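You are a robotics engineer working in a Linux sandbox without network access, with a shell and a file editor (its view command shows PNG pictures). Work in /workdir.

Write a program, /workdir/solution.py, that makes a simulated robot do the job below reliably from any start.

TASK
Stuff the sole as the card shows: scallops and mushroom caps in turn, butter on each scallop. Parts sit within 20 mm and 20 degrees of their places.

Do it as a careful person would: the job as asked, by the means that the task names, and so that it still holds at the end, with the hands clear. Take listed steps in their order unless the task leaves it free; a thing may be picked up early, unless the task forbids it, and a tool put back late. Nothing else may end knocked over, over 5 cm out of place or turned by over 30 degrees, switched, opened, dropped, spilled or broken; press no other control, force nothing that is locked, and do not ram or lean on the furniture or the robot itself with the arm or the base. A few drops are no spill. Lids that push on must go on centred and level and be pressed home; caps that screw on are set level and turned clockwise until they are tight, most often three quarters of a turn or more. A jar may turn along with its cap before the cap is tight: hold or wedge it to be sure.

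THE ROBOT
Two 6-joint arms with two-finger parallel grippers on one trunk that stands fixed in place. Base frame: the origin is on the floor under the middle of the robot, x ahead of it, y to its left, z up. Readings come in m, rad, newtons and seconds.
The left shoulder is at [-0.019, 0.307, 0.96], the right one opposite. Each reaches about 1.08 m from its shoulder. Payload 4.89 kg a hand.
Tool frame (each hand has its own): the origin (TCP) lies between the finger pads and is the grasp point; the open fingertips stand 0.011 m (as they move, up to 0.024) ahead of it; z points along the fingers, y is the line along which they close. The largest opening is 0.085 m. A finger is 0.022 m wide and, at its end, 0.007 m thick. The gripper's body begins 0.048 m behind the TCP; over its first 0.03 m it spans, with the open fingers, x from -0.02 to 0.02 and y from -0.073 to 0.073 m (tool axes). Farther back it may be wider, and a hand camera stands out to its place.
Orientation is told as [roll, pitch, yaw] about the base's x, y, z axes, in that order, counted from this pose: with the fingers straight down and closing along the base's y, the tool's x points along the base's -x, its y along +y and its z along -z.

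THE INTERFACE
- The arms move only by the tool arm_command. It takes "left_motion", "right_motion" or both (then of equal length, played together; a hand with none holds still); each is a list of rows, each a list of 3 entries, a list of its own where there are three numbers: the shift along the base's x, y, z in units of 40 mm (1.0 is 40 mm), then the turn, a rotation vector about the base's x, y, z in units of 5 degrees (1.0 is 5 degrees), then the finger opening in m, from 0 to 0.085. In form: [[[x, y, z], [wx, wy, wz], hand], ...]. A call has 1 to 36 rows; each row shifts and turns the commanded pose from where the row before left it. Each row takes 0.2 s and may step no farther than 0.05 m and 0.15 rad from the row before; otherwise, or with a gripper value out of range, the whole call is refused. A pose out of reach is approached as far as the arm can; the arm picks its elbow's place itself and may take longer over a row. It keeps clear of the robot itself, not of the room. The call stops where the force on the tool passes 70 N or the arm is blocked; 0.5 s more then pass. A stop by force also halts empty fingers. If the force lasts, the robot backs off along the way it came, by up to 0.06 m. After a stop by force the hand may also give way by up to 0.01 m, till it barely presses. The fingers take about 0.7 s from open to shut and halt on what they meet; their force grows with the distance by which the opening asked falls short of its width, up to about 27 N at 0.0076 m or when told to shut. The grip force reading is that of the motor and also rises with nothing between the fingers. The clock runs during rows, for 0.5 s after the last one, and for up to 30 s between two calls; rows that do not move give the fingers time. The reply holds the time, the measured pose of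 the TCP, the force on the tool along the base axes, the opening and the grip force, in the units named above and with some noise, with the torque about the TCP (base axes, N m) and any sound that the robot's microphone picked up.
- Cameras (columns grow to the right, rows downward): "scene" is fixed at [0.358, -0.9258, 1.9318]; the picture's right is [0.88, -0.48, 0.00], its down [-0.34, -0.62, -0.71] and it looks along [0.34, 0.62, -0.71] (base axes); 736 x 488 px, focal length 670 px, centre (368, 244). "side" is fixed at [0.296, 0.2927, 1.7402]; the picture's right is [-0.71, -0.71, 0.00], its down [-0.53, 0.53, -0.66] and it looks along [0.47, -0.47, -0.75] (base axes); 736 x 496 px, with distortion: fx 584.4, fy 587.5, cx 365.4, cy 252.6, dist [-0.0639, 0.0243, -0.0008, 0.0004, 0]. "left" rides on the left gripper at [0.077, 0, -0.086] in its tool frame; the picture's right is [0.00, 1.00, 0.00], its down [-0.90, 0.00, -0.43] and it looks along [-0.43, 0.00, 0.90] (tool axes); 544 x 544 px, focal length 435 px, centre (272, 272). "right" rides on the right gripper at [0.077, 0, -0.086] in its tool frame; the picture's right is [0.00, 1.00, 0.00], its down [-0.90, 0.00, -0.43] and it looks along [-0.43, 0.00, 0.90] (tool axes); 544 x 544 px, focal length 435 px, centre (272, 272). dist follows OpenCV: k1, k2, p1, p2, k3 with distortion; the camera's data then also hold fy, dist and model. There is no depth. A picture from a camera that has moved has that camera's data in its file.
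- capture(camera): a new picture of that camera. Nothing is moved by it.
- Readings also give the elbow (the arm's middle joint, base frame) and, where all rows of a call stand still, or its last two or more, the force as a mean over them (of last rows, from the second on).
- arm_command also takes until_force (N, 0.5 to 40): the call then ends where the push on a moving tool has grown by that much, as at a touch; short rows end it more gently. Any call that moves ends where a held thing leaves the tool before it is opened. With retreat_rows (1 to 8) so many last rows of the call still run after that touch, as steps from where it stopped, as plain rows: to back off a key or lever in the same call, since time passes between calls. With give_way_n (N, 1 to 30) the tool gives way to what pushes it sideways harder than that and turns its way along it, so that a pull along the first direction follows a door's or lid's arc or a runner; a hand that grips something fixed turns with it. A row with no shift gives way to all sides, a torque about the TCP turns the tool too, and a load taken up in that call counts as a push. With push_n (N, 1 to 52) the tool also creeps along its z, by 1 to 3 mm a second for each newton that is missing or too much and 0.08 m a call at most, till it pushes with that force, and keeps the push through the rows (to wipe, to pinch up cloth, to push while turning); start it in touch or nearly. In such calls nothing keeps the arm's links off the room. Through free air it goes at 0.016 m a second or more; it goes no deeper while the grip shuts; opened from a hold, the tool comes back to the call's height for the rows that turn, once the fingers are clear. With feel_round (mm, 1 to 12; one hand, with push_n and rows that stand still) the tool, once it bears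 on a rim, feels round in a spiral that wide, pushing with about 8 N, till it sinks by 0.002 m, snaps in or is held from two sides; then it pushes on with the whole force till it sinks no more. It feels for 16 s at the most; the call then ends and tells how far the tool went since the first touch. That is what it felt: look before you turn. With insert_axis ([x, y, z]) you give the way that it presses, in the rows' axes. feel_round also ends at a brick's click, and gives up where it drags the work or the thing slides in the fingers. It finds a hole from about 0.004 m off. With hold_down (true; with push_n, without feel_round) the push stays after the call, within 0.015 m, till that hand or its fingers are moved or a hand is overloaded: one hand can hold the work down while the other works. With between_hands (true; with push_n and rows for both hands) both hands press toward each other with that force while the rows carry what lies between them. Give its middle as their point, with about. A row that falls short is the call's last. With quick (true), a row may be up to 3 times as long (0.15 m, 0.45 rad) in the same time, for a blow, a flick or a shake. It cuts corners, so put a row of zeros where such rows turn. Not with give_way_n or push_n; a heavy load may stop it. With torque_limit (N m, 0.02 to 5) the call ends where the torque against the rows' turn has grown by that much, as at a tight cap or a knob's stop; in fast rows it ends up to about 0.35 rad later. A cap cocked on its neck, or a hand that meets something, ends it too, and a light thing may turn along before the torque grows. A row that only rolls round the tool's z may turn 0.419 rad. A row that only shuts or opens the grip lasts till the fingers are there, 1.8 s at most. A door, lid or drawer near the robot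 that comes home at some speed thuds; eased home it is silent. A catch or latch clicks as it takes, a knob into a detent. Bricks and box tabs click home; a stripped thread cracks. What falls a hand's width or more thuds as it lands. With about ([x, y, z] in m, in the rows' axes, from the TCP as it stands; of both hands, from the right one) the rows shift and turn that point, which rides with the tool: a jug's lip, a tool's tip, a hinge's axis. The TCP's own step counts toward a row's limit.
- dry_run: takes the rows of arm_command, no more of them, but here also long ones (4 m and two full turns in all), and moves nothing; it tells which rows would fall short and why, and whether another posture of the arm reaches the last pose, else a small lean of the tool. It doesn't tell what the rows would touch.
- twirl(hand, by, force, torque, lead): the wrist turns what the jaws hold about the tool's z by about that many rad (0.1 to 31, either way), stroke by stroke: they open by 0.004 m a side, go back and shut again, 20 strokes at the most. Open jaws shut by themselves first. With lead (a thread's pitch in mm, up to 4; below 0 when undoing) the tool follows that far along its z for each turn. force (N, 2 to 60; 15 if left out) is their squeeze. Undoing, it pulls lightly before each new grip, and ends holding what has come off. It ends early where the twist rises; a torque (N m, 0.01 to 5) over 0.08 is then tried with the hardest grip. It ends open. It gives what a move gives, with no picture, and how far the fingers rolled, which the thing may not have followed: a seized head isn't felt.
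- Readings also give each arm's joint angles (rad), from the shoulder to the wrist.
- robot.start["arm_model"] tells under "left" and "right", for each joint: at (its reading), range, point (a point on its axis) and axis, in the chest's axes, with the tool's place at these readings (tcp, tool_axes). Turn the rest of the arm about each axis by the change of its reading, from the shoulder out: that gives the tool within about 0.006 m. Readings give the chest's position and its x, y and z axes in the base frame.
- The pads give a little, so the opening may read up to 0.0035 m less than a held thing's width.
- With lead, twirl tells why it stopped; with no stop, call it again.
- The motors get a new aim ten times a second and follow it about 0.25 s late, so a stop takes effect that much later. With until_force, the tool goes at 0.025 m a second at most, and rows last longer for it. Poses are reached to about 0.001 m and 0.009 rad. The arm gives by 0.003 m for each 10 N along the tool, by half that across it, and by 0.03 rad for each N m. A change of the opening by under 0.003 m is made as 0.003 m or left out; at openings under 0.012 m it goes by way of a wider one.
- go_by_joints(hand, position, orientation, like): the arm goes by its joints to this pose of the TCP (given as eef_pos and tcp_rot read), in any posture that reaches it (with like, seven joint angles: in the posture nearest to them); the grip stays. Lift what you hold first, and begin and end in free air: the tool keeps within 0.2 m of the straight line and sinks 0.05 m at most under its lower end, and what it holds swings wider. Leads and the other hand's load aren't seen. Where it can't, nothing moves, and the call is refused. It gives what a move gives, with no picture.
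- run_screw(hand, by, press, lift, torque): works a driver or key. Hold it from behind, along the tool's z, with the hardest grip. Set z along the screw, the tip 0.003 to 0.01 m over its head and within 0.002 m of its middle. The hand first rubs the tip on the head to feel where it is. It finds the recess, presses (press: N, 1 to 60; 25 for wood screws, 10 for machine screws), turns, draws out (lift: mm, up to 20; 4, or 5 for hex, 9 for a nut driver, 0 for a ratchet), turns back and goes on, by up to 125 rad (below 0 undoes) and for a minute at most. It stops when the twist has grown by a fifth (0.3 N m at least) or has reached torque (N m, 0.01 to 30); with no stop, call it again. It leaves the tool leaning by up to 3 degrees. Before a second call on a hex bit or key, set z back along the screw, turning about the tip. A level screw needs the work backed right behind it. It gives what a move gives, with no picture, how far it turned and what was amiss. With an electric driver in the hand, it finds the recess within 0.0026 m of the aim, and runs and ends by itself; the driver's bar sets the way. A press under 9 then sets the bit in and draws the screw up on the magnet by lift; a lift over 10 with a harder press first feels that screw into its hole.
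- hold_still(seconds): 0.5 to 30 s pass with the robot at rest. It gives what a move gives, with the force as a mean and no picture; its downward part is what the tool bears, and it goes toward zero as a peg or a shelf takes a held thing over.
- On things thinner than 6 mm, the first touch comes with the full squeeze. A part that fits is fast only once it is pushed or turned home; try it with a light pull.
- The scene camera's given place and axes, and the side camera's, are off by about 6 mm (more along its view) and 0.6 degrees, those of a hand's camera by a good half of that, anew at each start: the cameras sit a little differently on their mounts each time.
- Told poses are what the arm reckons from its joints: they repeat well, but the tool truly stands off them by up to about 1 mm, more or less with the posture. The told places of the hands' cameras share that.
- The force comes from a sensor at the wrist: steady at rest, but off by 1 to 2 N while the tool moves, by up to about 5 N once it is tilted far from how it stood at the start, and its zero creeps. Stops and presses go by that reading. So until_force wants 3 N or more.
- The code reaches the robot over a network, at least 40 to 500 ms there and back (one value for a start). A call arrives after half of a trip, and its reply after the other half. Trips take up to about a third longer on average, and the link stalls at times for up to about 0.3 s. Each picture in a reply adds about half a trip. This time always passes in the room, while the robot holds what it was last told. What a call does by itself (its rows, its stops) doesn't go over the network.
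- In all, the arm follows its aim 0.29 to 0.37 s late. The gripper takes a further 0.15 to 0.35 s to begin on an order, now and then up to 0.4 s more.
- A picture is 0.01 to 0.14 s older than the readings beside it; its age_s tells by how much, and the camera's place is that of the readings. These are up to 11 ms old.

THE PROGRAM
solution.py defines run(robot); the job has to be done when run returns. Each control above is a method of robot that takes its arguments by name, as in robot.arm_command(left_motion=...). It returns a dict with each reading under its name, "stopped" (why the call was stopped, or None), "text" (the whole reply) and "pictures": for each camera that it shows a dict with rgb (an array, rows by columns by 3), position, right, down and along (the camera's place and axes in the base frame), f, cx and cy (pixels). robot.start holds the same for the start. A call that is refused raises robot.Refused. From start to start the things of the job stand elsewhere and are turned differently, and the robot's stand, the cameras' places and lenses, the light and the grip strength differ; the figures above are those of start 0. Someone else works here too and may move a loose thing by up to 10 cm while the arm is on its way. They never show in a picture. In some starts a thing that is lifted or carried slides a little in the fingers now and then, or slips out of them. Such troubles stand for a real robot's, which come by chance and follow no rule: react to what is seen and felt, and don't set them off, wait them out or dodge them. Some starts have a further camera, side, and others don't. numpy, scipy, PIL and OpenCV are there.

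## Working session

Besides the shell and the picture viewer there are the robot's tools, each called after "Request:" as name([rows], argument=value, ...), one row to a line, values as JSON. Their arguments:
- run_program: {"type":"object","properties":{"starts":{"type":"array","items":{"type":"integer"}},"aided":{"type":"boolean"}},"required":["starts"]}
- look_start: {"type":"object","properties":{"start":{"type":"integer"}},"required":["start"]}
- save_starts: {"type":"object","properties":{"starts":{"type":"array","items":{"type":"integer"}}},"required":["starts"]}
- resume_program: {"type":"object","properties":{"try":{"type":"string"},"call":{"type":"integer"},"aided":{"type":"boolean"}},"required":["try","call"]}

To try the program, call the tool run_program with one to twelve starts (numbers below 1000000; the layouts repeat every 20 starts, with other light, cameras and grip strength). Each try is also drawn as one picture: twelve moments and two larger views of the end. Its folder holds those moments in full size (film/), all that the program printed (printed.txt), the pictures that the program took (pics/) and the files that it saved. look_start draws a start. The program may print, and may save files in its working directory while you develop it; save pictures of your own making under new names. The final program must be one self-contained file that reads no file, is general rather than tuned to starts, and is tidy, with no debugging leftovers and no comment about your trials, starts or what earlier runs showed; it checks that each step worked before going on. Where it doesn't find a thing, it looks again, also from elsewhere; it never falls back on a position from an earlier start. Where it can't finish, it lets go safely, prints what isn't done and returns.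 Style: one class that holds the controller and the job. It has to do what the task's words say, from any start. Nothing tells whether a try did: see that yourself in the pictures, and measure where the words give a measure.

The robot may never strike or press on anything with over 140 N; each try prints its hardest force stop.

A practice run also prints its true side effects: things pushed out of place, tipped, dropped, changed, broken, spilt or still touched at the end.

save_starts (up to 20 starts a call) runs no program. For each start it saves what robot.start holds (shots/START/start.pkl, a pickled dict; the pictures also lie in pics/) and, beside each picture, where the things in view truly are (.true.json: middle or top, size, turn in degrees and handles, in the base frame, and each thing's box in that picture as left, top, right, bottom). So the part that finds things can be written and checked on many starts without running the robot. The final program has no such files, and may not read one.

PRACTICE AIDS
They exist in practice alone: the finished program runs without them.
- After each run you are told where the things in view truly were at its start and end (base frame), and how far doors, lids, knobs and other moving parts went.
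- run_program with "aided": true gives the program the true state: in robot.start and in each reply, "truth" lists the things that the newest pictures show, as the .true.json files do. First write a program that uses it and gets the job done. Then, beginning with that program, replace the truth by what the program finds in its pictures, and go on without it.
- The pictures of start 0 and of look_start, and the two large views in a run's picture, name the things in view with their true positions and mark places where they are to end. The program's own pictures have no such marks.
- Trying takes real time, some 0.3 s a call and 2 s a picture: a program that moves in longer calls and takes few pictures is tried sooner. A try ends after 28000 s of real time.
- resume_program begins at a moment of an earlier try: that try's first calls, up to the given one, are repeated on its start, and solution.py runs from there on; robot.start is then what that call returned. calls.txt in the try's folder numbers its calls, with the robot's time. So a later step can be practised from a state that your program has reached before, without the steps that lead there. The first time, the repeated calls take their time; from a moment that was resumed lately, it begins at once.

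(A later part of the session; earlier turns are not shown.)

View /tmp/m0.png

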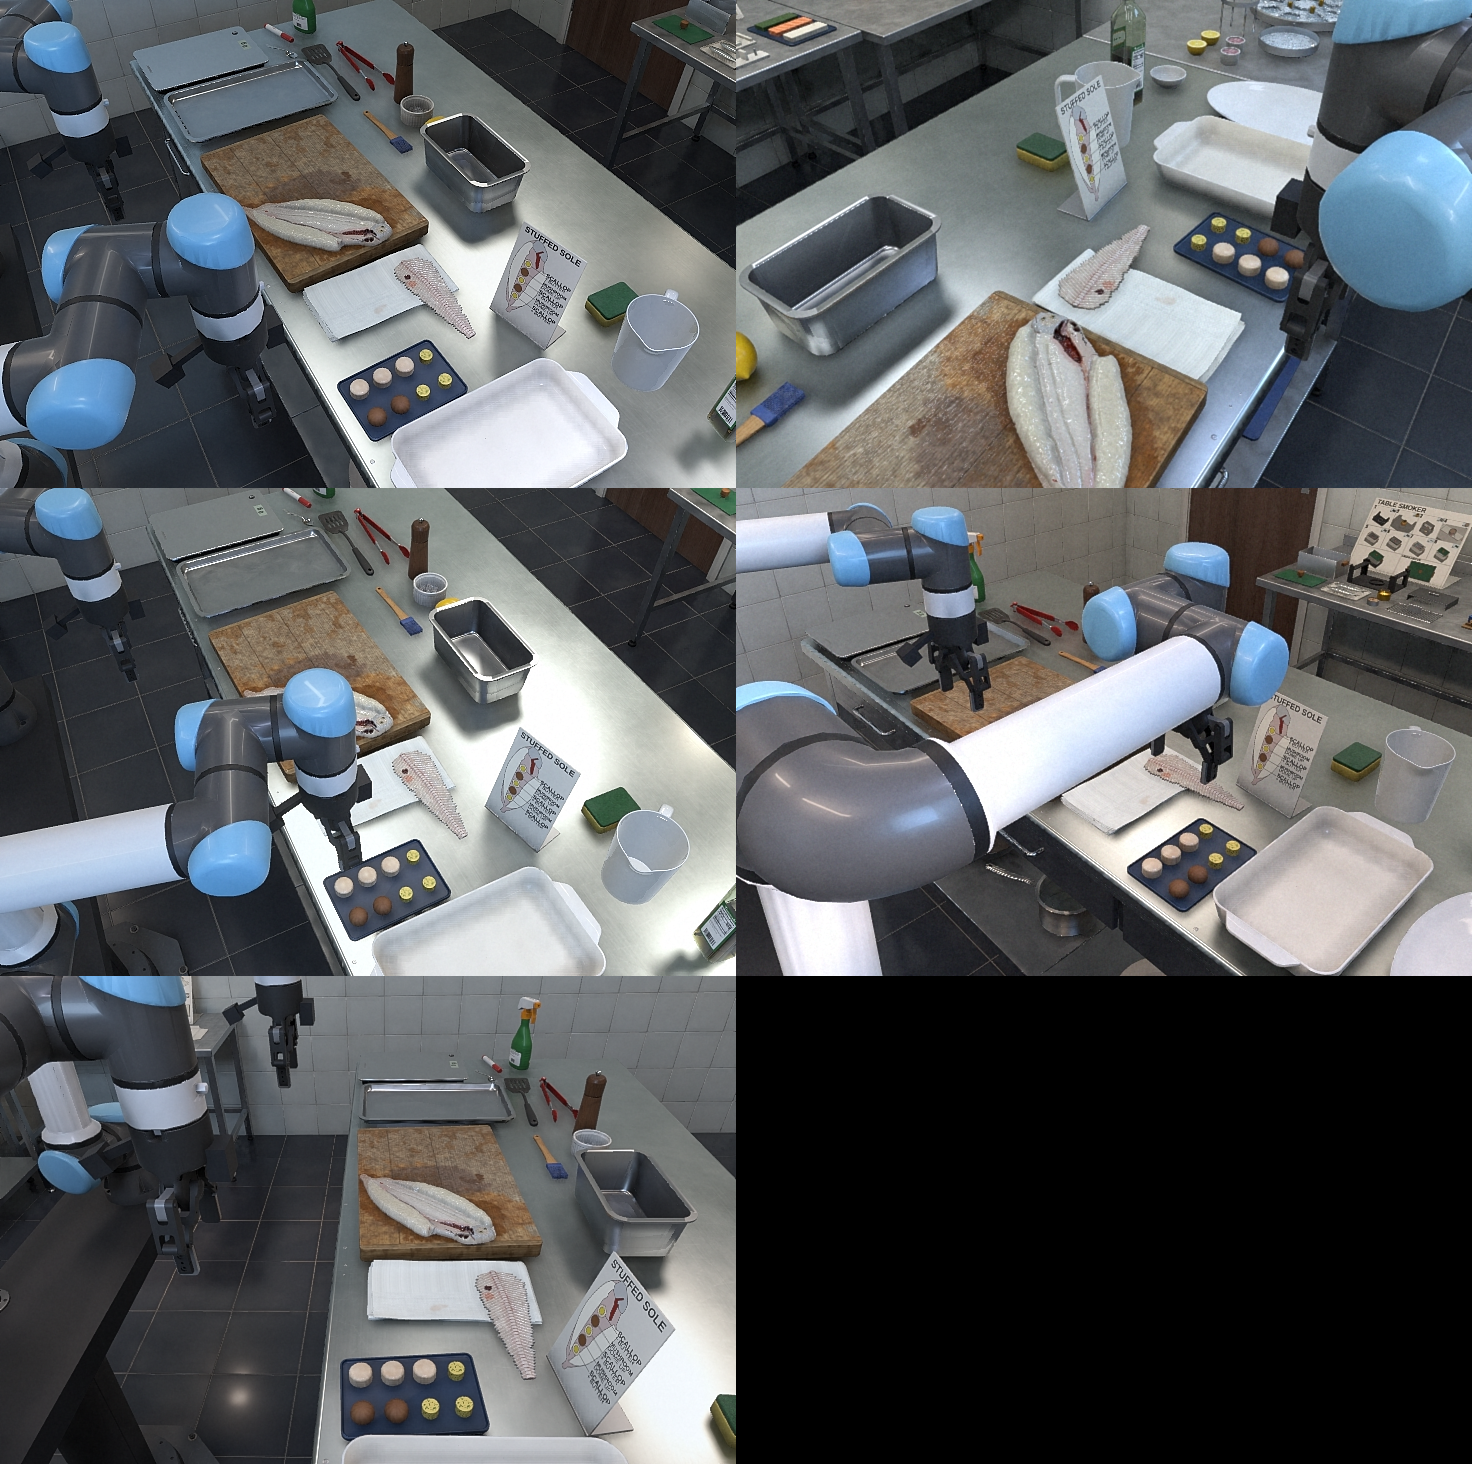

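View /tmp/m1.png

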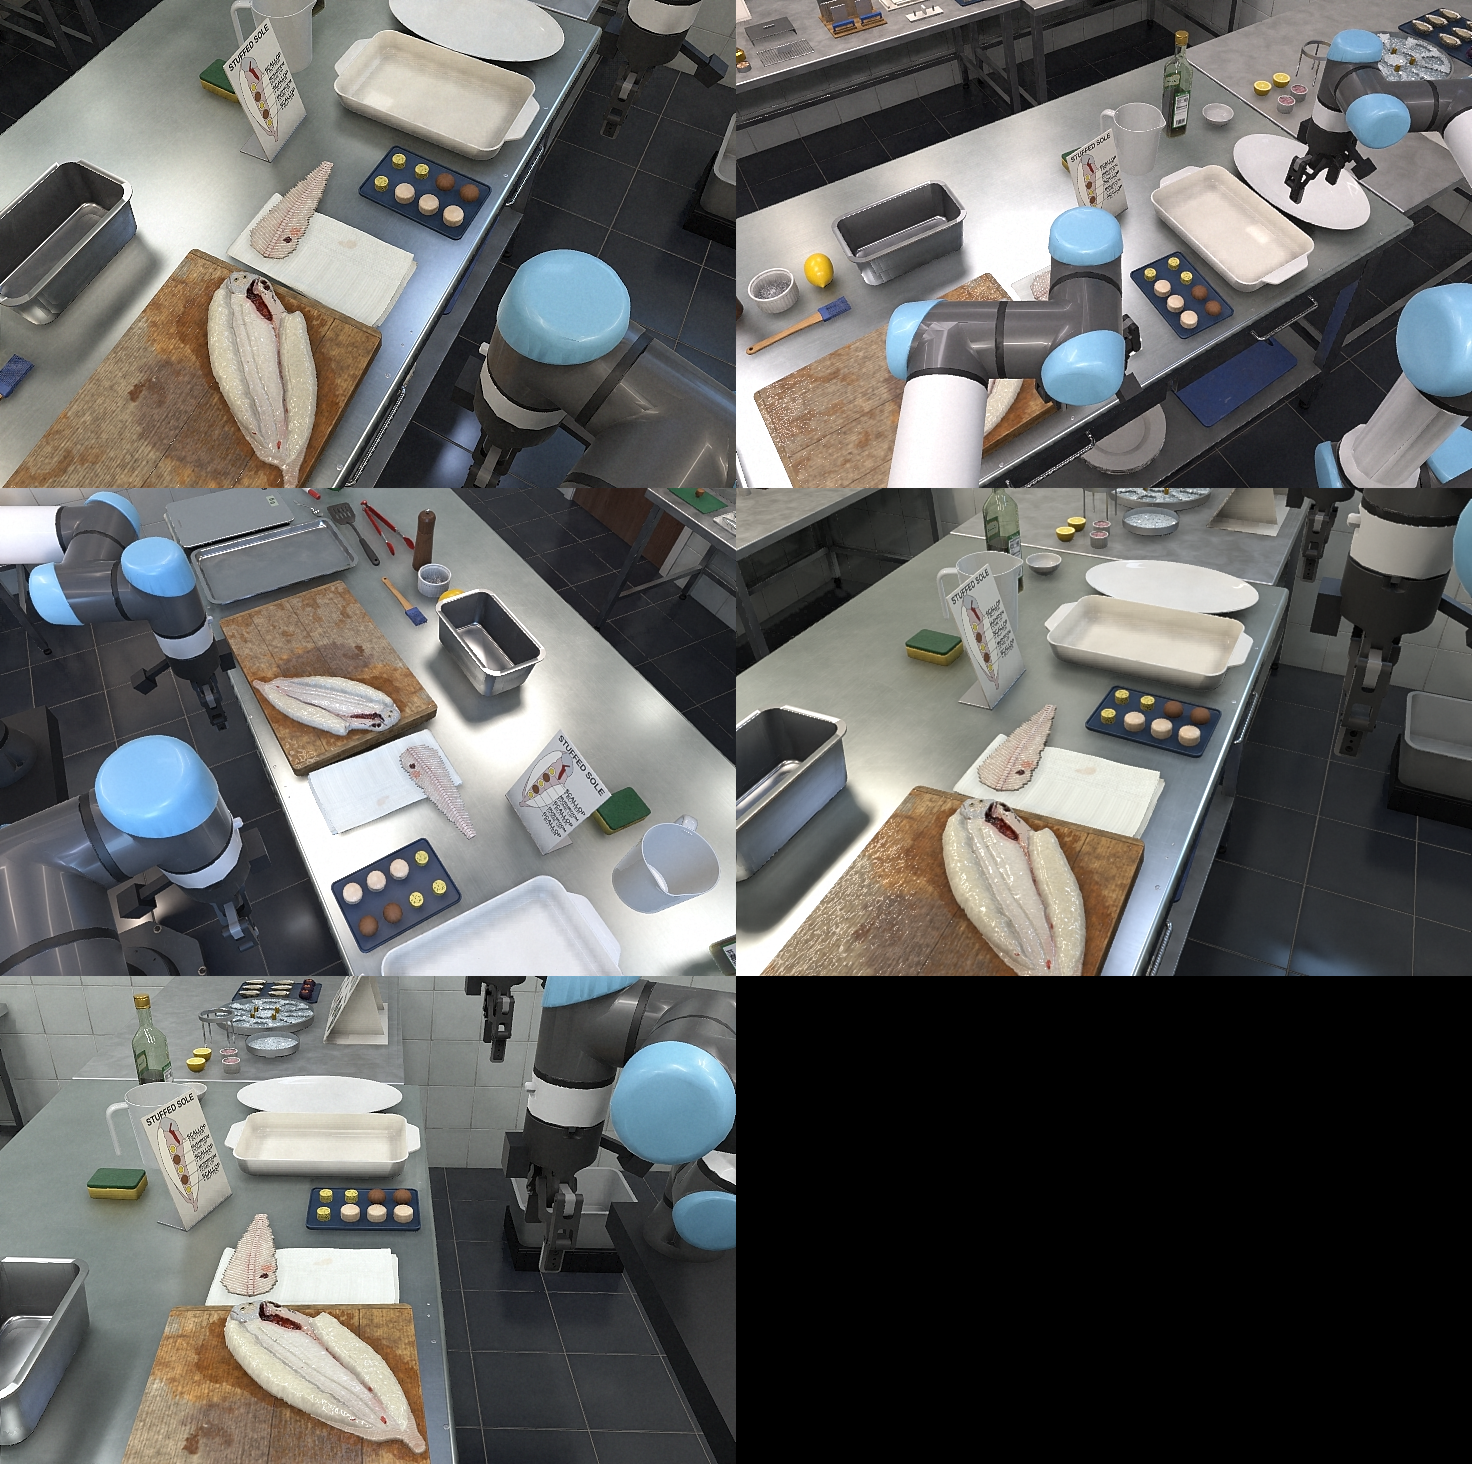

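View /tmp/m2.png

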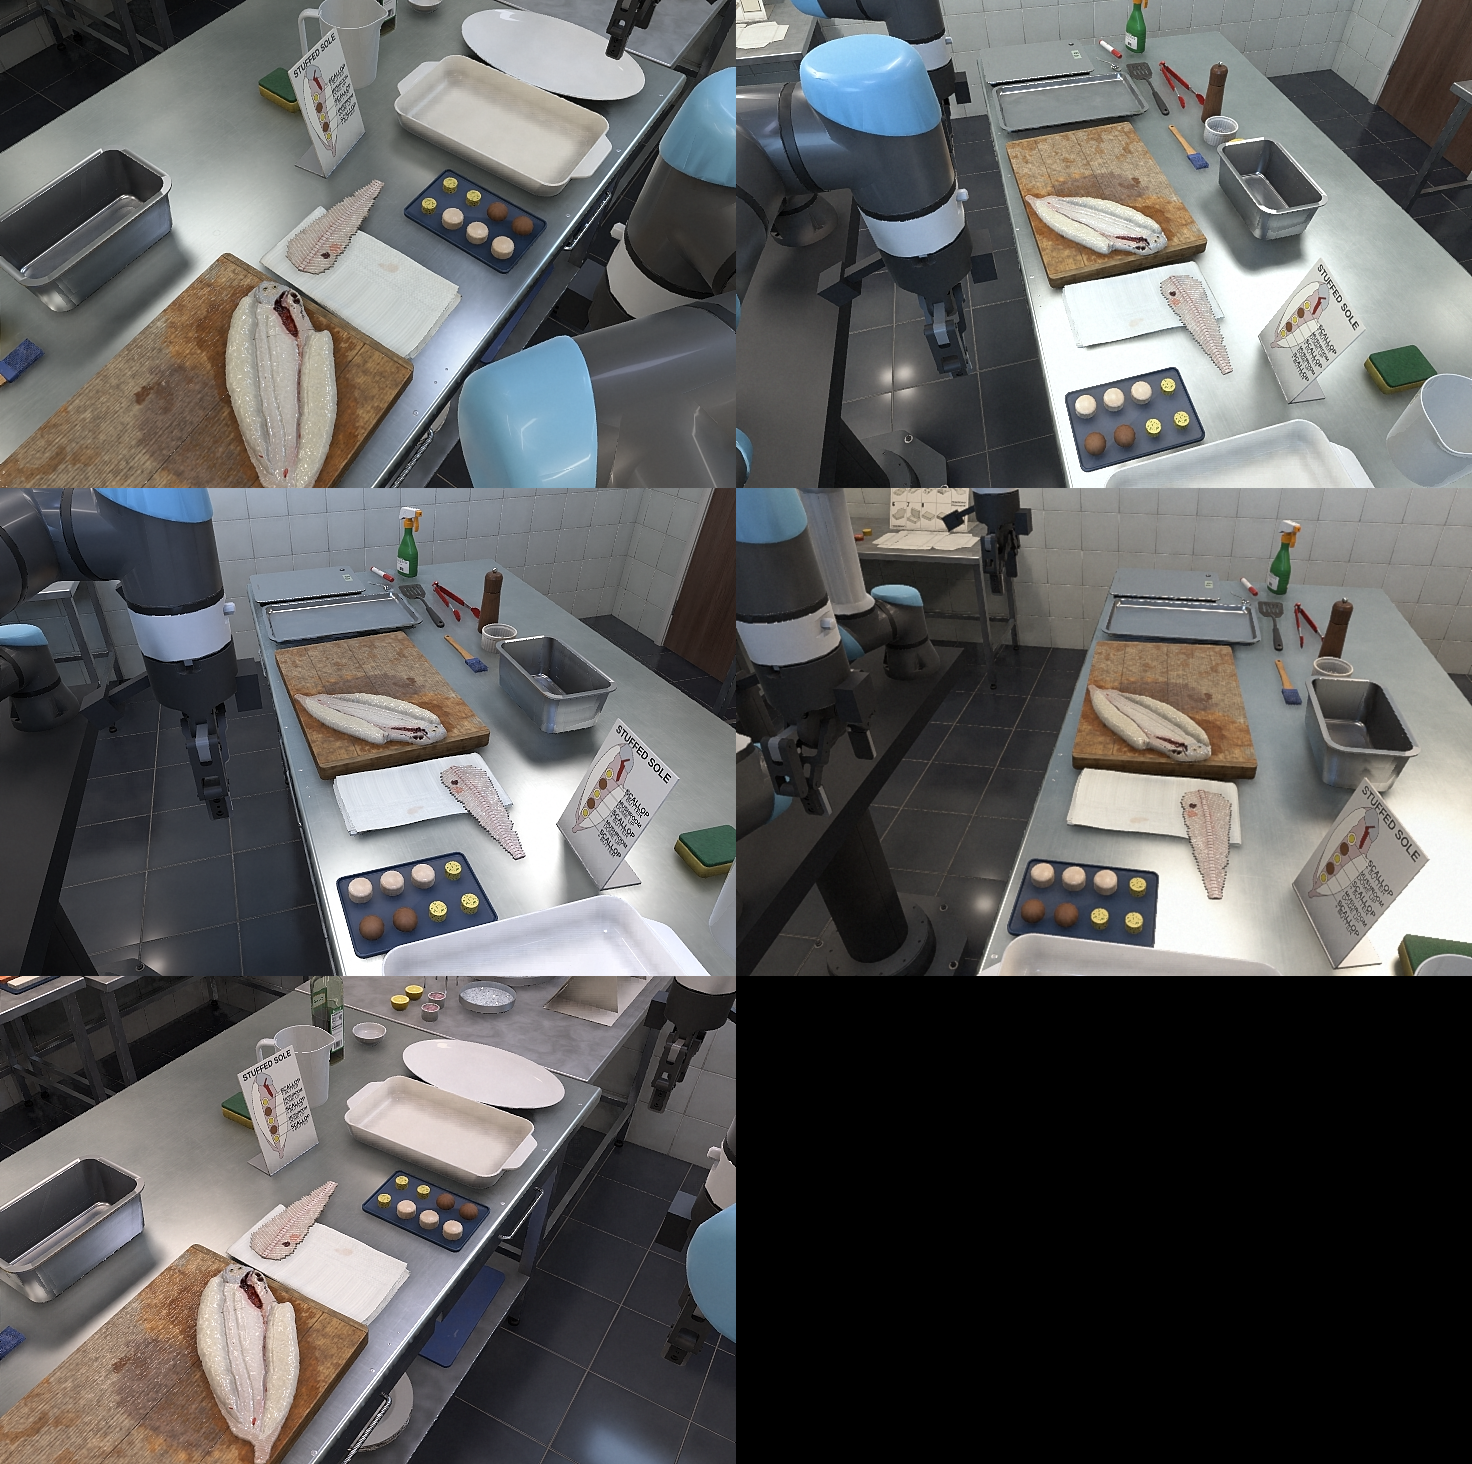

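View /tmp/m3.png

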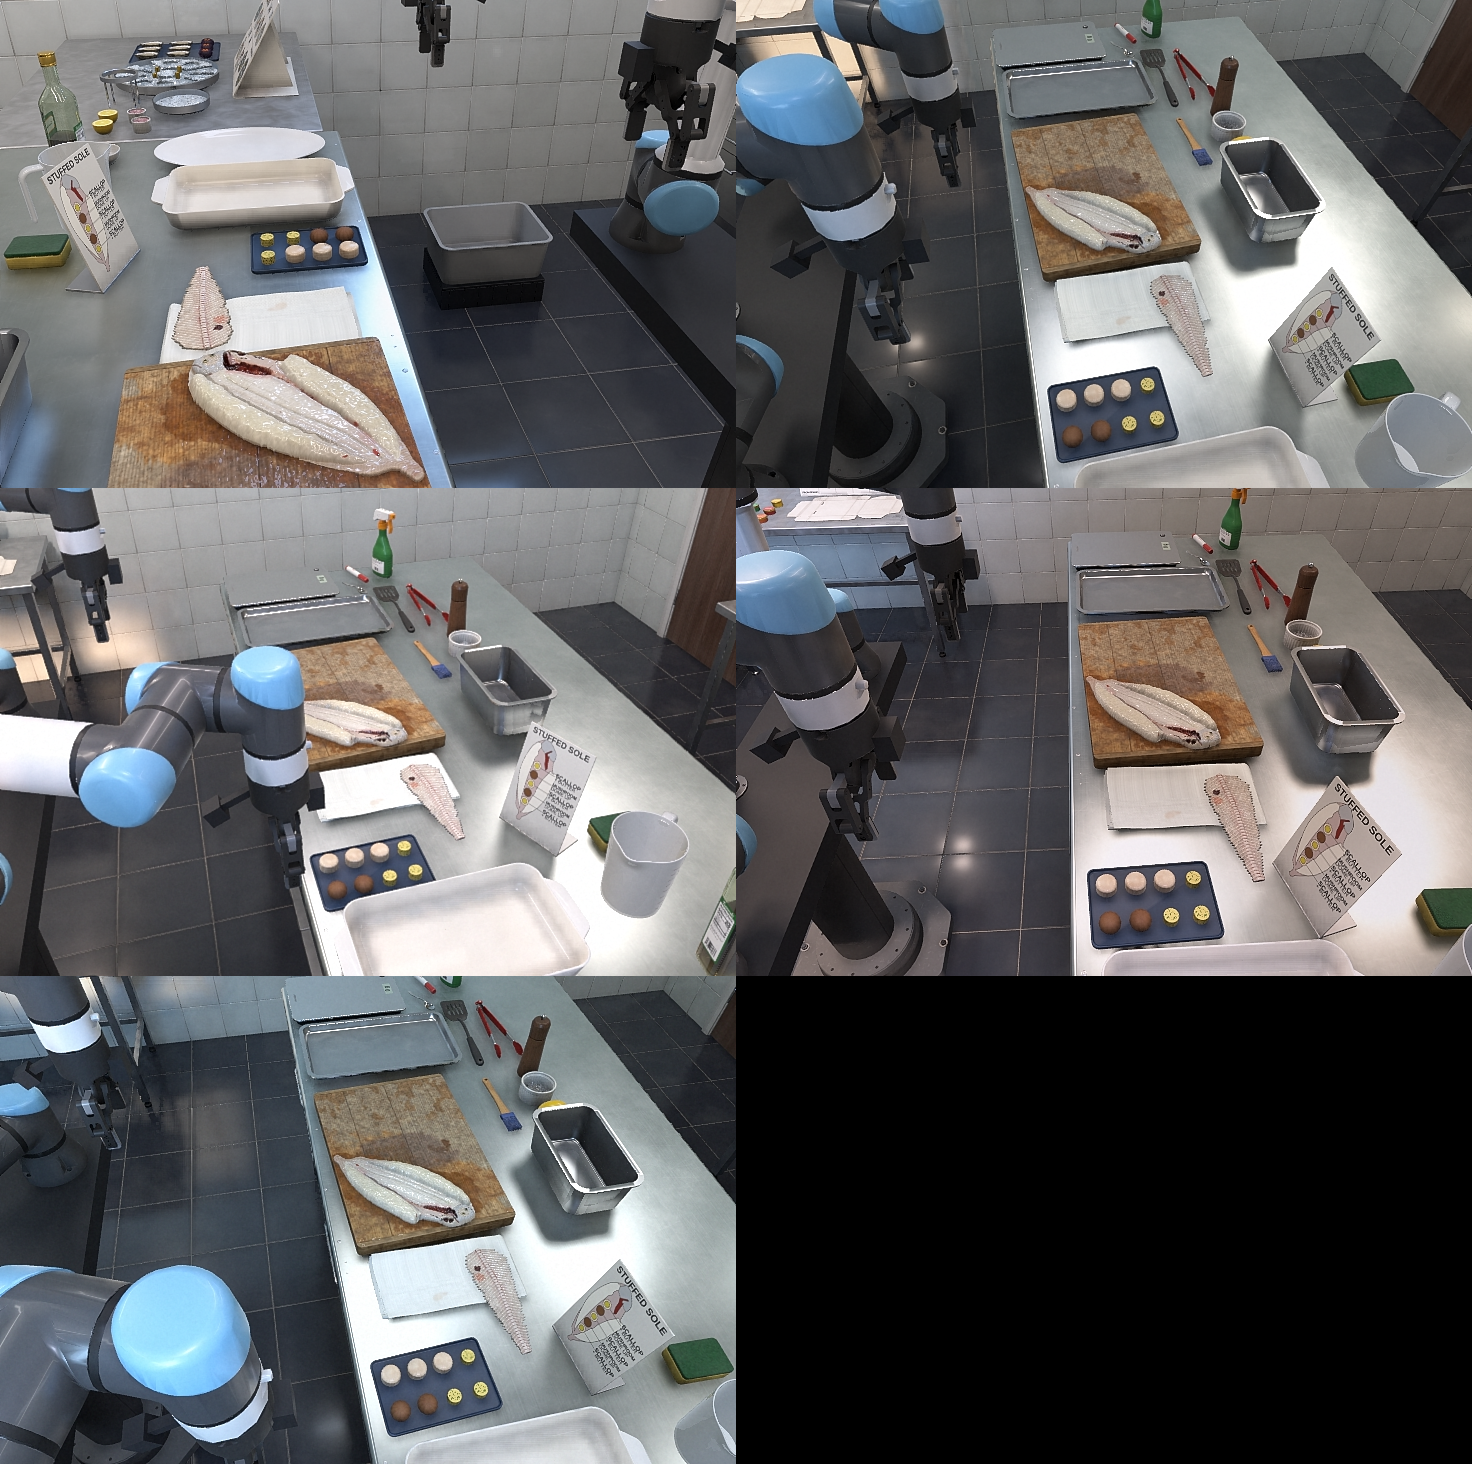

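```bash
cd /workdir; python3 -c "
import json,glob
for s in range(20):
    T={}
    for f in glob.glob(f'shots/{s}/pics/*.true.json'):
        j=json.load(open(f))
        for k in j:
            if k not in('time_s','things'): print(k)
        for t in j['things']: T[(t['name'],tuple(t['centre']))]=t
    print(s,[(t['centre'],t['yaw'],t['foot_top_z']) for k,t in T.items() if 'tray' in k[0]],{(t['name'][:4],tuple(t['size'])) for t in T.values()},len(T))
"
```

```text
0 [([0.737, -0.353, 0.874], -88.0, [0.87, 0.879])] {('scal', (0.034, 0.034, 0.021)), ('stuf', (0.136, 0.206, 0.009)), ('mush', (0.034, 0.034, 0.021)), ('butt', (0.024, 0.024, 0.015))} 9Traceback (most recent call last):
  File "<string>", line 10, in <module>
    print(s,[(t['centre'],t['yaw'],t['foot_top_z']) for k,t in T.items() if 'tray' in k[0]],{(t['name'][:4],tuple(t['size'])) for t in T.values()},len(T))
                                                                                                                  ~^^^^^^^^
KeyError: 'size'
```

Request:
look_start(start=5)

```text
t: 0.0
left_eef_pos: [0.5375, 0.1613, 1.14]
left_tcp_rot: [0.0, 0.0, 0.0]
left_wrist_force: [0.0, 0.0, 0.0]
left_moment: [0.0, 0.0, 0.0]
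left_opening: 0.0851
left_grasp_force: 0.1
left_joint angles: [0.248, 0.08, 0.0, 1.494, 1.574, 1.571, 0.248]
left_elbow: [0.0921, 0.405, 1.3839]
right_eef_pos: [0.5751, -0.3442, 1.1492]
right_tcp_rot: [0.0, 0.0, 0.0]
right_wrist_force: [0.0, 0.0, 0.0]
right_moment: [0.0, 0.0, 0.0]
right_opening: 0.0851
right_grasp_force: 0.0
right_joint angles: [-0.113, 0.026, 0.0, 1.527, 1.555, 1.571, -0.113]
right_elbow: [0.0718, -0.414, 1.3849]
chest position: [0.0, 0.0001, 0.9601]
chest axes: [[1.0, 0.0, 0.0], [0.0, 1.0, 0.0], [0.0, 0.0, 1.0]]
pictures: runs/002_start5/pics/000_scene.png, runs/002_start5/pics/000_right.png, runs/002_start5/pics/000_left.png, runs/002_start5/pics/000_side.png
```

```bash
cd /workdir; python3 -c "
import json,glob
for s in range(20):
    T={}
    for f in glob.glob(f'shots/{s}/pics/*.true.json'):
        j=json.load(open(f))
        for k in j:
            if k not in('time_s','things'): print(k)
        for t in j['things']: T[(t['name'],tuple(t.get('centre',[])))]=t
    print(s,[(t['centre'],t['yaw'],t['foot_top_z']) for k,t in T.items() if 'tray' in k[0]],len(T), [t for t in T.values() if t['name'][:4] not in ('scal','mush','butt','stuf') or 'size' not in t])
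"
```

```text
0 [([0.737, -0.353, 0.874], -88.0, [0.87, 0.879])] 9 []
1 [([0.741, -0.194, 0.874], -95.0, [0.87, 0.879])] 13 [{'name': 'oven dish', 'centre': [0.82, -0.4, 0.895], 'size': [0.4, 0.22, 0.05], 'yaw': 0.0, 'tilt': 0, 'foot_top_z': [0.87, 0.92], 'handles': [[0.628, -0.4, 0.916], [1.012, -0.4, 0.916]]}, {'name': 'boned sole', 'centre': [0.789, 0.228, 0.91], 'corners': [[0.913, 0.166, 0.903], [0.65, 0.364, 0.903], [0.644, 0.351, 0.905], [0.868, 0.114, 0.905]], 'top_z': 0.925, 'box': [222, 300, 492, 515]}, {'name': 'white kitchen towel', 'centre': [0.817, 0.02, 0.874], 'corners': [[0.962, -0.056, 0.871], [0.96, 0.092, 0.875], [0.674, 0.093, 0.871], [0.671, -0.049, 0.871]], 'top_z': 0.884, 'own_corners': [[0.67, -0.042, 0.876], [0.67, 0.083, 0.873], [0.68, 0.085, 0.88], [0.677, -0.036, 0.877]], 'lies_open': 0.18, 'box': [40, 307, 211, 513]}, {'name': 'wooden chopping board', 'centre': [0.815, 0.359, 0.886], 'size': [0.5, 0.35, 0.032], 'yaw': -87.0, 'tilt': 0, 'foot_top_z': [0.87, 0.902], 'box': [198, 277, 544, 544]}]
2 [([0.682, -0.4, 0.874], -89.0, [0.87, 0.879])] 10 [{'name': 'oven dish', 'centre': [0.77, -0.6, 0.895], 'size': [0.4, 0.22, 0.05], 'yaw': 0.0, 'tilt': 0, 'foot_top_z': [0.87, 0.92], 'handles': [[0.578, -0.6, 0.916], [0.962, -0.6, 0.916]]}]
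3 [([0.68, -0.25, 0.874], -90.0, [0.87, 0.879])] 12 [{'name': 'oven dish', 'centre': [0.77, -0.45, 0.895], 'size': [0.4, 0.22, 0.05], 'yaw': 0.0, 'tilt': 0, 'foot_top_z': [0.87, 0.92], 'handles': [[0.578, -0.45, 0.916], [0.962, -0.45, 0.916]]}, {'name': 'boned sole', 'centre': [0.738, 0.178, 0.91], 'corners': [[0.863, 0.116, 0.903], [0.6, 0.314, 0.903], [0.594, 0.301, 0.905], [0.818, 0.064, 0.905]], 'top_z': 0.925, 'box': [242, 322, 517, 532]}, {'name': 'white kitchen towel', 'centre': [0.767, -0.03, 0.874], 'corners': [[0.912, -0.106, 0.871], [0.91, 0.042, 0.875], [0.624, 0.043, 0.871], [0.621, -0.099, 0.871]], 'top_z': 0.884, 'own_corners': [[0.62, -0.092, 0.876], [0.62, 0.033, 0.873], [0.63, 0.035, 0.88], [0.627, -0.086, 0.877]], 'lies_open': 0.18, 'box': [63, 326, 228, 528]}]
4 [([0.737, -0.247, 0.874], -86.0, [0.87, 0.879])] 11 [{'name': 'boned sole', 'centre': [0.788, 0.179, 0.91], 'corners': [[0.913, 0.116, 0.903], [0.65, 0.314, 0.903], [0.644, 0.301, 0.905], [0.868, 0.065, 0.905]], 'top_z': 0.925, 'box': [168, 282, 398, 482]}, {'name': 'wooden chopping board', 'centre': [0.814, 0.31, 0.886], 'size': [0.5, 0.35, 0.032], 'yaw': -87.0, 'tilt': 0, 'foot_top_z': [0.87, 0.902], 'box': [137, 257, 544, 518]}]
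5 [([0.831, -0.292, 0.874], -92.0, [0.87, 0.879])] 10 [{'name': 'boned sole', 'centre': [0.888, 0.129, 0.91], 'corners': [[1.013, 0.066, 0.903], [0.75, 0.264, 0.903], [0.744, 0.251, 0.905], [0.968, 0.015, 0.905]], 'top_z': 0.925, 'box': [144, 394, 379, 544]}]
6 [([0.639, -0.349, 0.874], -93.0, [0.87, 0.879])] 11 [{'name': 'oven dish', 'centre': [0.72, -0.55, 0.895], 'size': [0.4, 0.22, 0.05], 'yaw': 0.0, 'tilt': 0, 'foot_top_z': [0.87, 0.92], 'handles': [[0.528, -0.55, 0.916], [0.912, -0.55, 0.916]]}, {'name': 'boned sole', 'centre': [0.688, 0.078, 0.91], 'corners': [[0.813, 0.016, 0.903], [0.55, 0.214, 0.903], [0.544, 0.201, 0.905], [0.768, -0.036, 0.905]], 'top_z': 0.925, 'box': [207, 316, 437, 504]}]
7 [([0.733, -0.25, 0.874], -88.0, [0.87, 0.879])] 12 [{'name': 'boned sole', 'centre': [0.788, 0.178, 0.91], 'corners': [[0.913, 0.116, 0.903], [0.65, 0.314, 0.903], [0.644, 0.301, 0.905], [0.868, 0.064, 0.905]], 'top_z': 0.925, 'box': [237, 298, 544, 534]}, {'name': 'white kitchen towel', 'centre': [0.817, -0.03, 0.874], 'corners': [[0.962, -0.106, 0.871], [0.96, 0.042, 0.875], [0.674, 0.043, 0.871], [0.671, -0.099, 0.871]], 'top_z': 0.884, 'own_corners': [[0.67, -0.092, 0.876], [0.67, 0.033, 0.873], [0.68, 0.035, 0.88], [0.677, -0.086, 0.877]], 'lies_open': 0.18, 'box': [38, 305, 224, 530]}, {'name': 'wooden chopping board', 'centre': [0.814, 0.309, 0.886], 'size': [0.5, 0.35, 0.032], 'yaw': -87.0, 'tilt': 0, 'foot_top_z': [0.87, 0.902], 'box': [214, 275, 544, 544]}]
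8 [([0.735, -0.191, 0.874], -92.0, [0.87, 0.879])] 10 [{'name': 'oven dish', 'centre': [0.82, -0.4, 0.895], 'size': [0.4, 0.22, 0.05], 'yaw': 0.0, 'tilt': 0, 'foot_top_z': [0.87, 0.92], 'handles': [[0.628, -0.4, 0.916], [1.012, -0.4, 0.916]]}]
9 [([0.68, -0.392, 0.874], -90.0, [0.87, 0.879])] 12 [{'name': 'boned sole', 'centre': [0.738, 0.029, 0.91], 'corners': [[0.863, -0.034, 0.903], [0.6, 0.164, 0.903], [0.594, 0.151, 0.905], [0.818, -0.085, 0.905]], 'top_z': 0.925, 'box': [148, 327, 417, 544]}, {'name': 'wooden chopping board', 'centre': [0.764, 0.16, 0.886], 'size': [0.5, 0.35, 0.032], 'yaw': -87.0, 'tilt': 0, 'foot_top_z': [0.87, 0.902], 'box': [109, 299, 544, 544]}, {'name': 'white kitchen towel', 'centre': [0.767, -0.179, 0.874], 'corners': [[0.912, -0.256, 0.871], [0.91, -0.107, 0.875], [0.624, -0.107, 0.871], [0.621, -0.249, 0.871]], 'top_z': 0.884, 'own_corners': [[0.62, -0.241, 0.876], [0.62, -0.116, 0.873], [0.63, -0.115, 0.88], [0.627, -0.236, 0.877]], 'lies_open': 0.18, 'box': [0, 331, 147, 540]}]
10 [([0.69, -0.344, 0.874], -92.0, [0.87, 0.879])] 10 [{'name': 'oven dish', 'centre': [0.77, -0.55, 0.895], 'size': [0.4, 0.22, 0.05], 'yaw': 0.0, 'tilt': 0, 'foot_top_z': [0.87, 0.92], 'handles': [[0.578, -0.55, 0.916], [0.962, -0.55, 0.916]]}]
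11 [([0.68, -0.3, 0.874], -90.0, [0.87, 0.879])] 10 [{'name': 'boned sole', 'centre': [0.738, 0.128, 0.91], 'corners': [[0.863, 0.066, 0.903], [0.6, 0.264, 0.903], [0.594, 0.251, 0.905], [0.818, 0.014, 0.905]], 'top_z': 0.925, 'box': [205, 302, 454, 505]}]
12 [([0.73, -0.4, 0.874], -90.0, [0.87, 0.879])] 11 [{'name': 'boned sole', 'centre': [0.788, 0.029, 0.91], 'corners': [[0.913, -0.034, 0.903], [0.65, 0.164, 0.903], [0.644, 0.151, 0.905], [0.868, -0.085, 0.905]], 'top_z': 0.925, 'box': [184, 377, 445, 544]}, {'name': 'wooden chopping board', 'centre': [0.814, 0.16, 0.886], 'size': [0.5, 0.35, 0.032], 'yaw': -87.0, 'tilt': 0, 'foot_top_z': [0.87, 0.902], 'box': [153, 347, 544, 544]}]
13 [([0.68, -0.35, 0.874], -90.0, [0.87, 0.879])] 12 [{'name': 'boned sole', 'centre': [0.738, 0.078, 0.91], 'corners': [[0.863, 0.016, 0.903], [0.6, 0.214, 0.903], [0.594, 0.201, 0.905], [0.818, -0.036, 0.905]], 'top_z': 0.925, 'box': [176, 291, 411, 489]}, {'name': 'oven dish', 'centre': [0.77, -0.55, 0.895], 'size': [0.4, 0.22, 0.05], 'yaw': 0.0, 'tilt': 0, 'foot_top_z': [0.87, 0.92], 'handles': [[0.578, -0.55, 0.916], [0.962, -0.55, 0.916]]}, {'name': 'wooden chopping board', 'centre': [0.764, 0.209, 0.886], 'size': [0.5, 0.35, 0.032], 'yaw': -87.0, 'tilt': 0, 'foot_top_z': [0.87, 0.902], 'box': [149, 268, 544, 525]}]
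14 [] 8 []
15 [([0.78, -0.35, 0.874], -90.0, [0.87, 0.879])] 9 []
16 [([0.68, -0.4, 0.874], -90.0, [0.87, 0.879])] 12 [{'name': 'boned sole', 'centre': [0.738, 0.029, 0.91], 'corners': [[0.863, -0.034, 0.903], [0.6, 0.164, 0.903], [0.594, 0.151, 0.905], [0.818, -0.085, 0.905]], 'top_z': 0.925, 'box': [211, 317, 489, 532]}, {'name': 'wooden chopping board', 'centre': [0.764, 0.16, 0.886], 'size': [0.5, 0.35, 0.032], 'yaw': -87.0, 'tilt': 0, 'foot_top_z': [0.87, 0.902], 'box': [187, 294, 544, 544]}, {'name': 'white kitchen towel', 'centre': [0.767, -0.179, 0.874], 'corners': [[0.912, -0.256, 0.871], [0.91, -0.107, 0.875], [0.624, -0.107, 0.871], [0.621, -0.249, 0.871]], 'top_z': 0.884, 'own_corners': [[0.62, -0.241, 0.876], [0.62, -0.116, 0.873], [0.63, -0.115, 0.88], [0.627, -0.236, 0.877]], 'lies_open': 0.18, 'box': [25, 319, 202, 527]}]
17 [([0.78, -0.35, 0.874], -90.0, [0.87, 0.879])] 10 [{'name': 'oven dish', 'centre': [0.87, -0.55, 0.895], 'size': [0.4, 0.22, 0.05], 'yaw': 0.0, 'tilt': 0, 'foot_top_z': [0.87, 0.92], 'handles': [[0.678, -0.55, 0.916], [1.062, -0.55, 0.916]]}]
18 [] 8 []
19 [([0.834, -0.342, 0.874], -87.0, [0.87, 0.879])] 9 []
```

View /workdir/runs/002_start5/pics/000_scene.png

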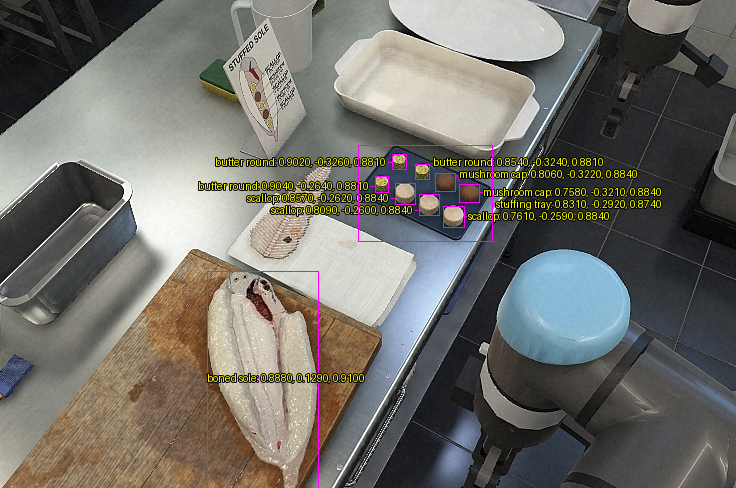

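```bash
mkdir -p /workdir/dev && cd /workdir && cat > dev/base.py <<'EOF'
import pickle, numpy as np, cv2
from scipy.spatial.transform import Rotation as Rot
R0=np.diag([-1.,1,-1])
def ori(yaw=0,tilt=0,roll=0):
    "yaw deg; tilt>0: fingers point towards tool -x (away from camera)"
    return Rot.from_euler('xyz',[roll,-tilt,yaw],degrees=True).as_matrix()@R0
class B:
    def __init__(s,robot):
        s.r=robot; s.st=robot.start; s.grip={'left':.085,'right':.085}; s.pics=[]
    def pose(s,h):
        return np.array(s.st[h+'_eef_pos']),Rot.from_euler('xyz',s.st[h+'_tcp_rot']).as_matrix()@R0
    def move(s,h,p=None,R=None,g=None,step=.04,rest=0,**kw):
        p0,Ra=s.pose(h)
        p=p0 if p is None else np.array(p,float); R=Ra if R is None else R
        if g is not None: s.grip[h]=g
        w=Rot.from_matrix(R@Ra.T).as_rotvec(); d=p-p0
        n=int(max(1,np.ceil(np.linalg.norm(d)/step),np.ceil(np.linalg.norm(w)/.13)))
        rows=[[list(d/n/.04),list(np.degrees(w)/n/5),s.grip[h]]]*n+[[[0,0,0],[0,0,0],s.grip[h]]]*rest
        for i in range(0,len(rows),36):
            s.st=s.r.arm_command(**{h+'_motion':rows[i:i+36]},**kw)
            if s.st['stopped']: break
        s.say(h,'move '+str(np.round(p,4)))
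        return s.st
    def fingers(s,h,g,rest=3):
        s.grip[h]=g
        s.st=s.r.arm_command(**{h+'_motion':[[[0,0,0],[0,0,0],g]]*(1+rest)})
        s.say(h,'grip %.4f'%g)
    def say(s,h,w):
        st=s.st
        print(w,'t',st['t'],st['stopped'],st[h+'_eef_pos'],st[h+'_tcp_rot'],'F',st[h+'_wrist_force'],'o',st[h+'_opening'],'g',st[h+'_grasp_force'],list(st.get('pictures',{})))
    def cap(s,c,tag=''):
        r=s.r.capture(camera=c); p=r['pictures'][c]; p['tag']=tag; p['cam']=c; p['truth']=r.get('truth'); p['st']={k:v for k,v in s.st.items() if k not in('pictures','truth')}
        s.pics.append(p); return p
    def save(s):
        pickle.dump(s.pics,open('pics.pkl','wb'))
EOF
cat > dev/geo.py <<'EOF'
import numpy as np, cv2, pickle
def K(p): return np.array([[p['f'],0,p['cx']],[0,p.get('fy',p['f']),p['cy']],[0,0,1]],float)
def ray(p,uv):
    uv=np.array(uv,float).reshape(-1,1,2)
    n=cv2.undistortPoints(uv,K(p),np.array(p.get('dist',np.zeros(5)),float)).reshape(-1,2)
    return n[:,:1]*p['right']+n[:,1:]*p['down']+p['along']
def onz(p,uv,z):
    d=ray(p,uv); return p['position']+d*((z-p['position'][2])/d[:,2:])
def proj(p,X):
    X=np.array(X,float); sh=X.shape[:-1]
    c=(X.reshape(-1,3)-p['position'])@np.array([p['right'],p['down'],p['along']]).T
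    x,y=c[:,0]/c[:,2],c[:,1]/c[:,2]
    k1,k2,p1,p2,k3=p.get('dist',np.zeros(5)); r=x*x+y*y; g=1+k1*r+k2*r*r+k3*r**3
    xd=x*g+2*p1*x*y+p2*(r+2*x*x); yd=y*g+p1*(r+2*y*y)+2*p2*x*y
    return np.stack([xd*p['f']+p['cx'],yd*p.get('fy',p['f'])+p['cy']],-1).reshape(sh+(2,))
def warp(p,o,ex,ey,w,h):
    u,v=np.meshgrid(np.arange(w),np.arange(h))
    X=np.array(o)+u[...,None]*np.array(ex)+v[...,None]*np.array(ey)
    m=proj(p,X).astype(np.float32)-.5
    return cv2.remap(p['rgb'],m[...,0],m[...,1],cv2.INTER_CUBIC)
EOF
cd dev; python3 -c "
from geo import *
d=pickle.load(open('../shots/16/start.pkl','rb'))
print(onz(d['pictures']['scene'],[[532,343],[567,405]],.87))
"
cat > e1.py <<'EOF'
def run(robot):
    b=B(robot)
    b.move('right',[.68,-.40,1.12],ori(0,0),rest=1); b.cap('right','tray')
    b.move('right',[.68,-.40,1.08],ori(0,-25),rest=1); b.cap('right','tray')
    b.move('right',[.74,-.40,1.10],ori(0,45),rest=1); b.cap('right','card')
    b.move('right',[.82,-.40,1.06],ori(0,50),rest=1); b.cap('right','card')
    b.move('right',[.84,-.43,1.05],ori(8,50),rest=1); b.cap('right','card'); b.cap('scene'); b.cap('side')
    b.move('right',[.55,-.45,1.15],ori(0,0))
    b.move('left',[.70,.03,1.16],ori(0,-25),rest=1); b.cap('left','fish')
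    b.move('left',[.72,.01,1.10],ori(48,-25),rest=1); b.cap('left','fish')
    b.move('left',[.76,-.03,1.04],ori(48,-25),rest=1); b.cap('left','fish')
    b.move('left',[.73,.0,1.04],ori(48,-25),rest=1); b.cap('left','fish')
    b.move('left',[.70,.03,1.04],ori(48,-25),rest=1); b.cap('left','fish')
    b.move('left',[.67,.06,1.04],ori(48,-25),rest=1); b.cap('left','fish')
    print(b.st['text'])
    print(robot.dry_run(left_motion=[[[10,0,0],[0,0,0],.085]]))
    b.save()
EOF
cat base.py e1.py > ../solution.py
```

```text
[[ 0.99198933 -0.32669028  0.87      ]
 [ 1.00100089 -0.45405762  0.87      ]]
```

Request:
run_program(starts=[16], aided=true)

```text
start 16: the program ran to its end; ended at 26 s after 26 calls; force stops 0; side effects: none; picture: runs/003_start16/film.png
truly, at the start (base frame, m): scallop middle [0.608, -0.369, 0.884], turned -90.0 degrees; mushroom cap middle [0.608, -0.431, 0.884], turned -90.0 degrees; scallop middle [0.656, -0.369, 0.884], turned -90.0 degrees; mushroom cap middle [0.656, -0.431, 0.884], turned -90.0 degrees; scallop middle [0.704, -0.369, 0.884], turned -90.0 degrees; butter round middle [0.704, -0.431, 0.881], turned -90.0 degrees; butter round middle [0.752, -0.369, 0.881], turned -90.0 degrees; butter round middle [0.752, -0.431, 0.881], turned -90.0 degrees; boned sole middle [0.738, 0.029, 0.91]; wooden chopping board middle [0.764, 0.16, 0.886], turned -87.0 degrees; white kitchen towel middle [0.767, -0.179, 0.874], its own corners [[0.62, -0.241, 0.876], [0.62, -0.116, 0.873], [0.63, -0.115, 0.88], [0.627, -0.236, 0.877]], 18% lying open; stuffing tray middle [0.68, -0.4, 0.874], turned -90.0 degrees
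truly, at the end (base frame, m): scallop middle [0.608, -0.369, 0.884], turned -90.0 degrees; mushroom cap middle [0.608, -0.431, 0.884], turned -90.0 degrees; scallop middle [0.656, -0.369, 0.884], turned -90.0 degrees; mushroom cap middle [0.656, -0.431, 0.884], turned -90.0 degrees; scallop middle [0.704, -0.369, 0.884], turned -90.0 degrees; butter round middle [0.704, -0.431, 0.881], turned -90.0 degrees; butter round middle [0.752, -0.369, 0.881], turned -90.0 degrees; butter round middle [0.752, -0.431, 0.881], turned -90.0 degrees; boned sole middle [0.738, 0.029, 0.91]; wooden chopping board middle [0.764, 0.16, 0.886], turned -87.0 degrees; white kitchen towel middle [0.767, -0.179, 0.874], its own corners [[0.62, -0.241, 0.876], [0.62, -0.116, 0.873], [0.63, -0.115, 0.88], [0.627, -0.236, 0.877]], 18% lying open; stuffing tray middle [0.68, -0.4, 0.874], turned -90.0 degrees; oven dish middle [0.77, -0.6, 0.895], turned 0.0 degrees; fish backbone middle [0.859, -0.235, 0.878]
truly, parts that move: wrapping drawer slides from 0 (shut) to 380 (open) mm: 0 at the start, 0 to 0 on the way, 0 at the end; cloth drawer slides from 0 (shut) to 380 (open) mm: 0 at the start, 0 to 0 on the way, 0 at the end
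ould fall short': 'row 1 (row 1: joint 3 at its end (1 is at the shoulder); short by 0.268 m and 0.0 rad; no clear posture reaches the last pose from here)', 'truth': [{'name': 'scallop', 'centre': [0.608, -0.369, 0.884], 'size': [0.034, 0.034, 0.021], 'yaw': -90.0, 'tilt': 0, 'foot_top_z': [0.874, 0.895]}, {'name': 'mushroom cap', 'centre': [0.608, -0.431, 0.884], 'size': [0.034, 0.034, 0.021], 'yaw': -90.0, 'tilt': 0, 'foot_top_z': [0.874, 0.895]}, {'name': 'scallop', 'centre': [0.656, -0.369, 0.884], 'size': [0.034, 0.034, 0.021], 'yaw': -90.0, 'tilt': 0, 'foot_top_z': [0.874, 0.895]}, {'name': 'mushroom cap', 'centre': [0.656, -0.431, 0.884], 'size': [0.034, 0.034, 0.021], 'yaw': -90.0, 'tilt': 0, 'foot_top_z': [0.874, 0.895]}, {'name': 'scallop', 'centre': [0.704, -0.369, 0.884], 'size': [0.034, 0.034, 0.021], 'yaw': -90.0, 'tilt': 0, 'foot_top_z': [0.874, 0.895]}, {'name': 'butter round', 'centre': [0.704, -0.431, 0.881], 'size': [0.024, 0.024, 0.015], 'yaw': -90.0, 'tilt': 0, 'foot_top_z': [0.874, 0.889]}, {'name': 'butter round', 'centre': [0.752, -0.369, 0.881], 'size': [0.024, 0.024, 0.015], 'yaw': -90.0, 'tilt': 0, 'foot_top_z': [0.874, 0.889]}, {'name': 'butter round', 'centre': [0.752, -0.431, 0.881], 'size': [0.024, 0.024, 0.015], 'yaw': -90.0, 'tilt': 0, 'foot_top_z': [0.874, 0.889]}, {'name': 'boned sole', 'centre': [0.738, 0.029, 0.91], 'corners': [[0.863, -0.034, 0.903], [0.6, 0.164, 0.903], [0.594, 0.151, 0.905], [0.818, -0.085, 0.905]], 'top_z': 0.925}, {'name': 'wooden chopping board', 'centre': [0.764, 0.16, 0.886], 'size': [0.5, 0.35, 0.032], 'yaw': -87.0, 'tilt': 0, 'foot_top_z': [0.87, 0.902]}, {'name': 'white kitchen towel', 'centre': [0.767, -0.179, 0.874], 'corners': [[0.912, -0.256, 0.871], [0.91, -0.107, 0.875], [0.624, -0.107, 0.871], [0.621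, -0.249, 0.871]], 'top_z': 0.884, 'own_corners': [[0.62, -0.241, 0.876], [0.62, -0.116, 0.873], [0.63, -0.115, 0.88], [0.627, -0.236, 0.877]], 'lies_open': 0.18}, {'name': 'stuffing tray', 'centre': [0.68, -0.4, 0.874], 'size': [0.136, 0.206, 0.009], 'yaw': -90.0, 'tilt': 0, 'foot_top_z': [0.87, 0.879]}, {'name': 'oven dish', 'centre': [0.77, -0.6, 0.895], 'size': [0.4, 0.22, 0.05], 'yaw': 0.0, 'tilt': 0, 'foot_top_z': [0.87, 0.92], 'handles': [[0.578, -0.6, 0.916], [0.962, -0.6, 0.916]]}, {'name': 'fish backbone', 'centre': [0.859, -0.235, 0.878], 'corners': [[0.875, -0.365, 0.871], [0.879, -0.14, 0.877], [0.821, -0.148, 0.877], [0.858, -0.368, 0.873]], 'top_z': 0.884}], 'pictures': {}}
```

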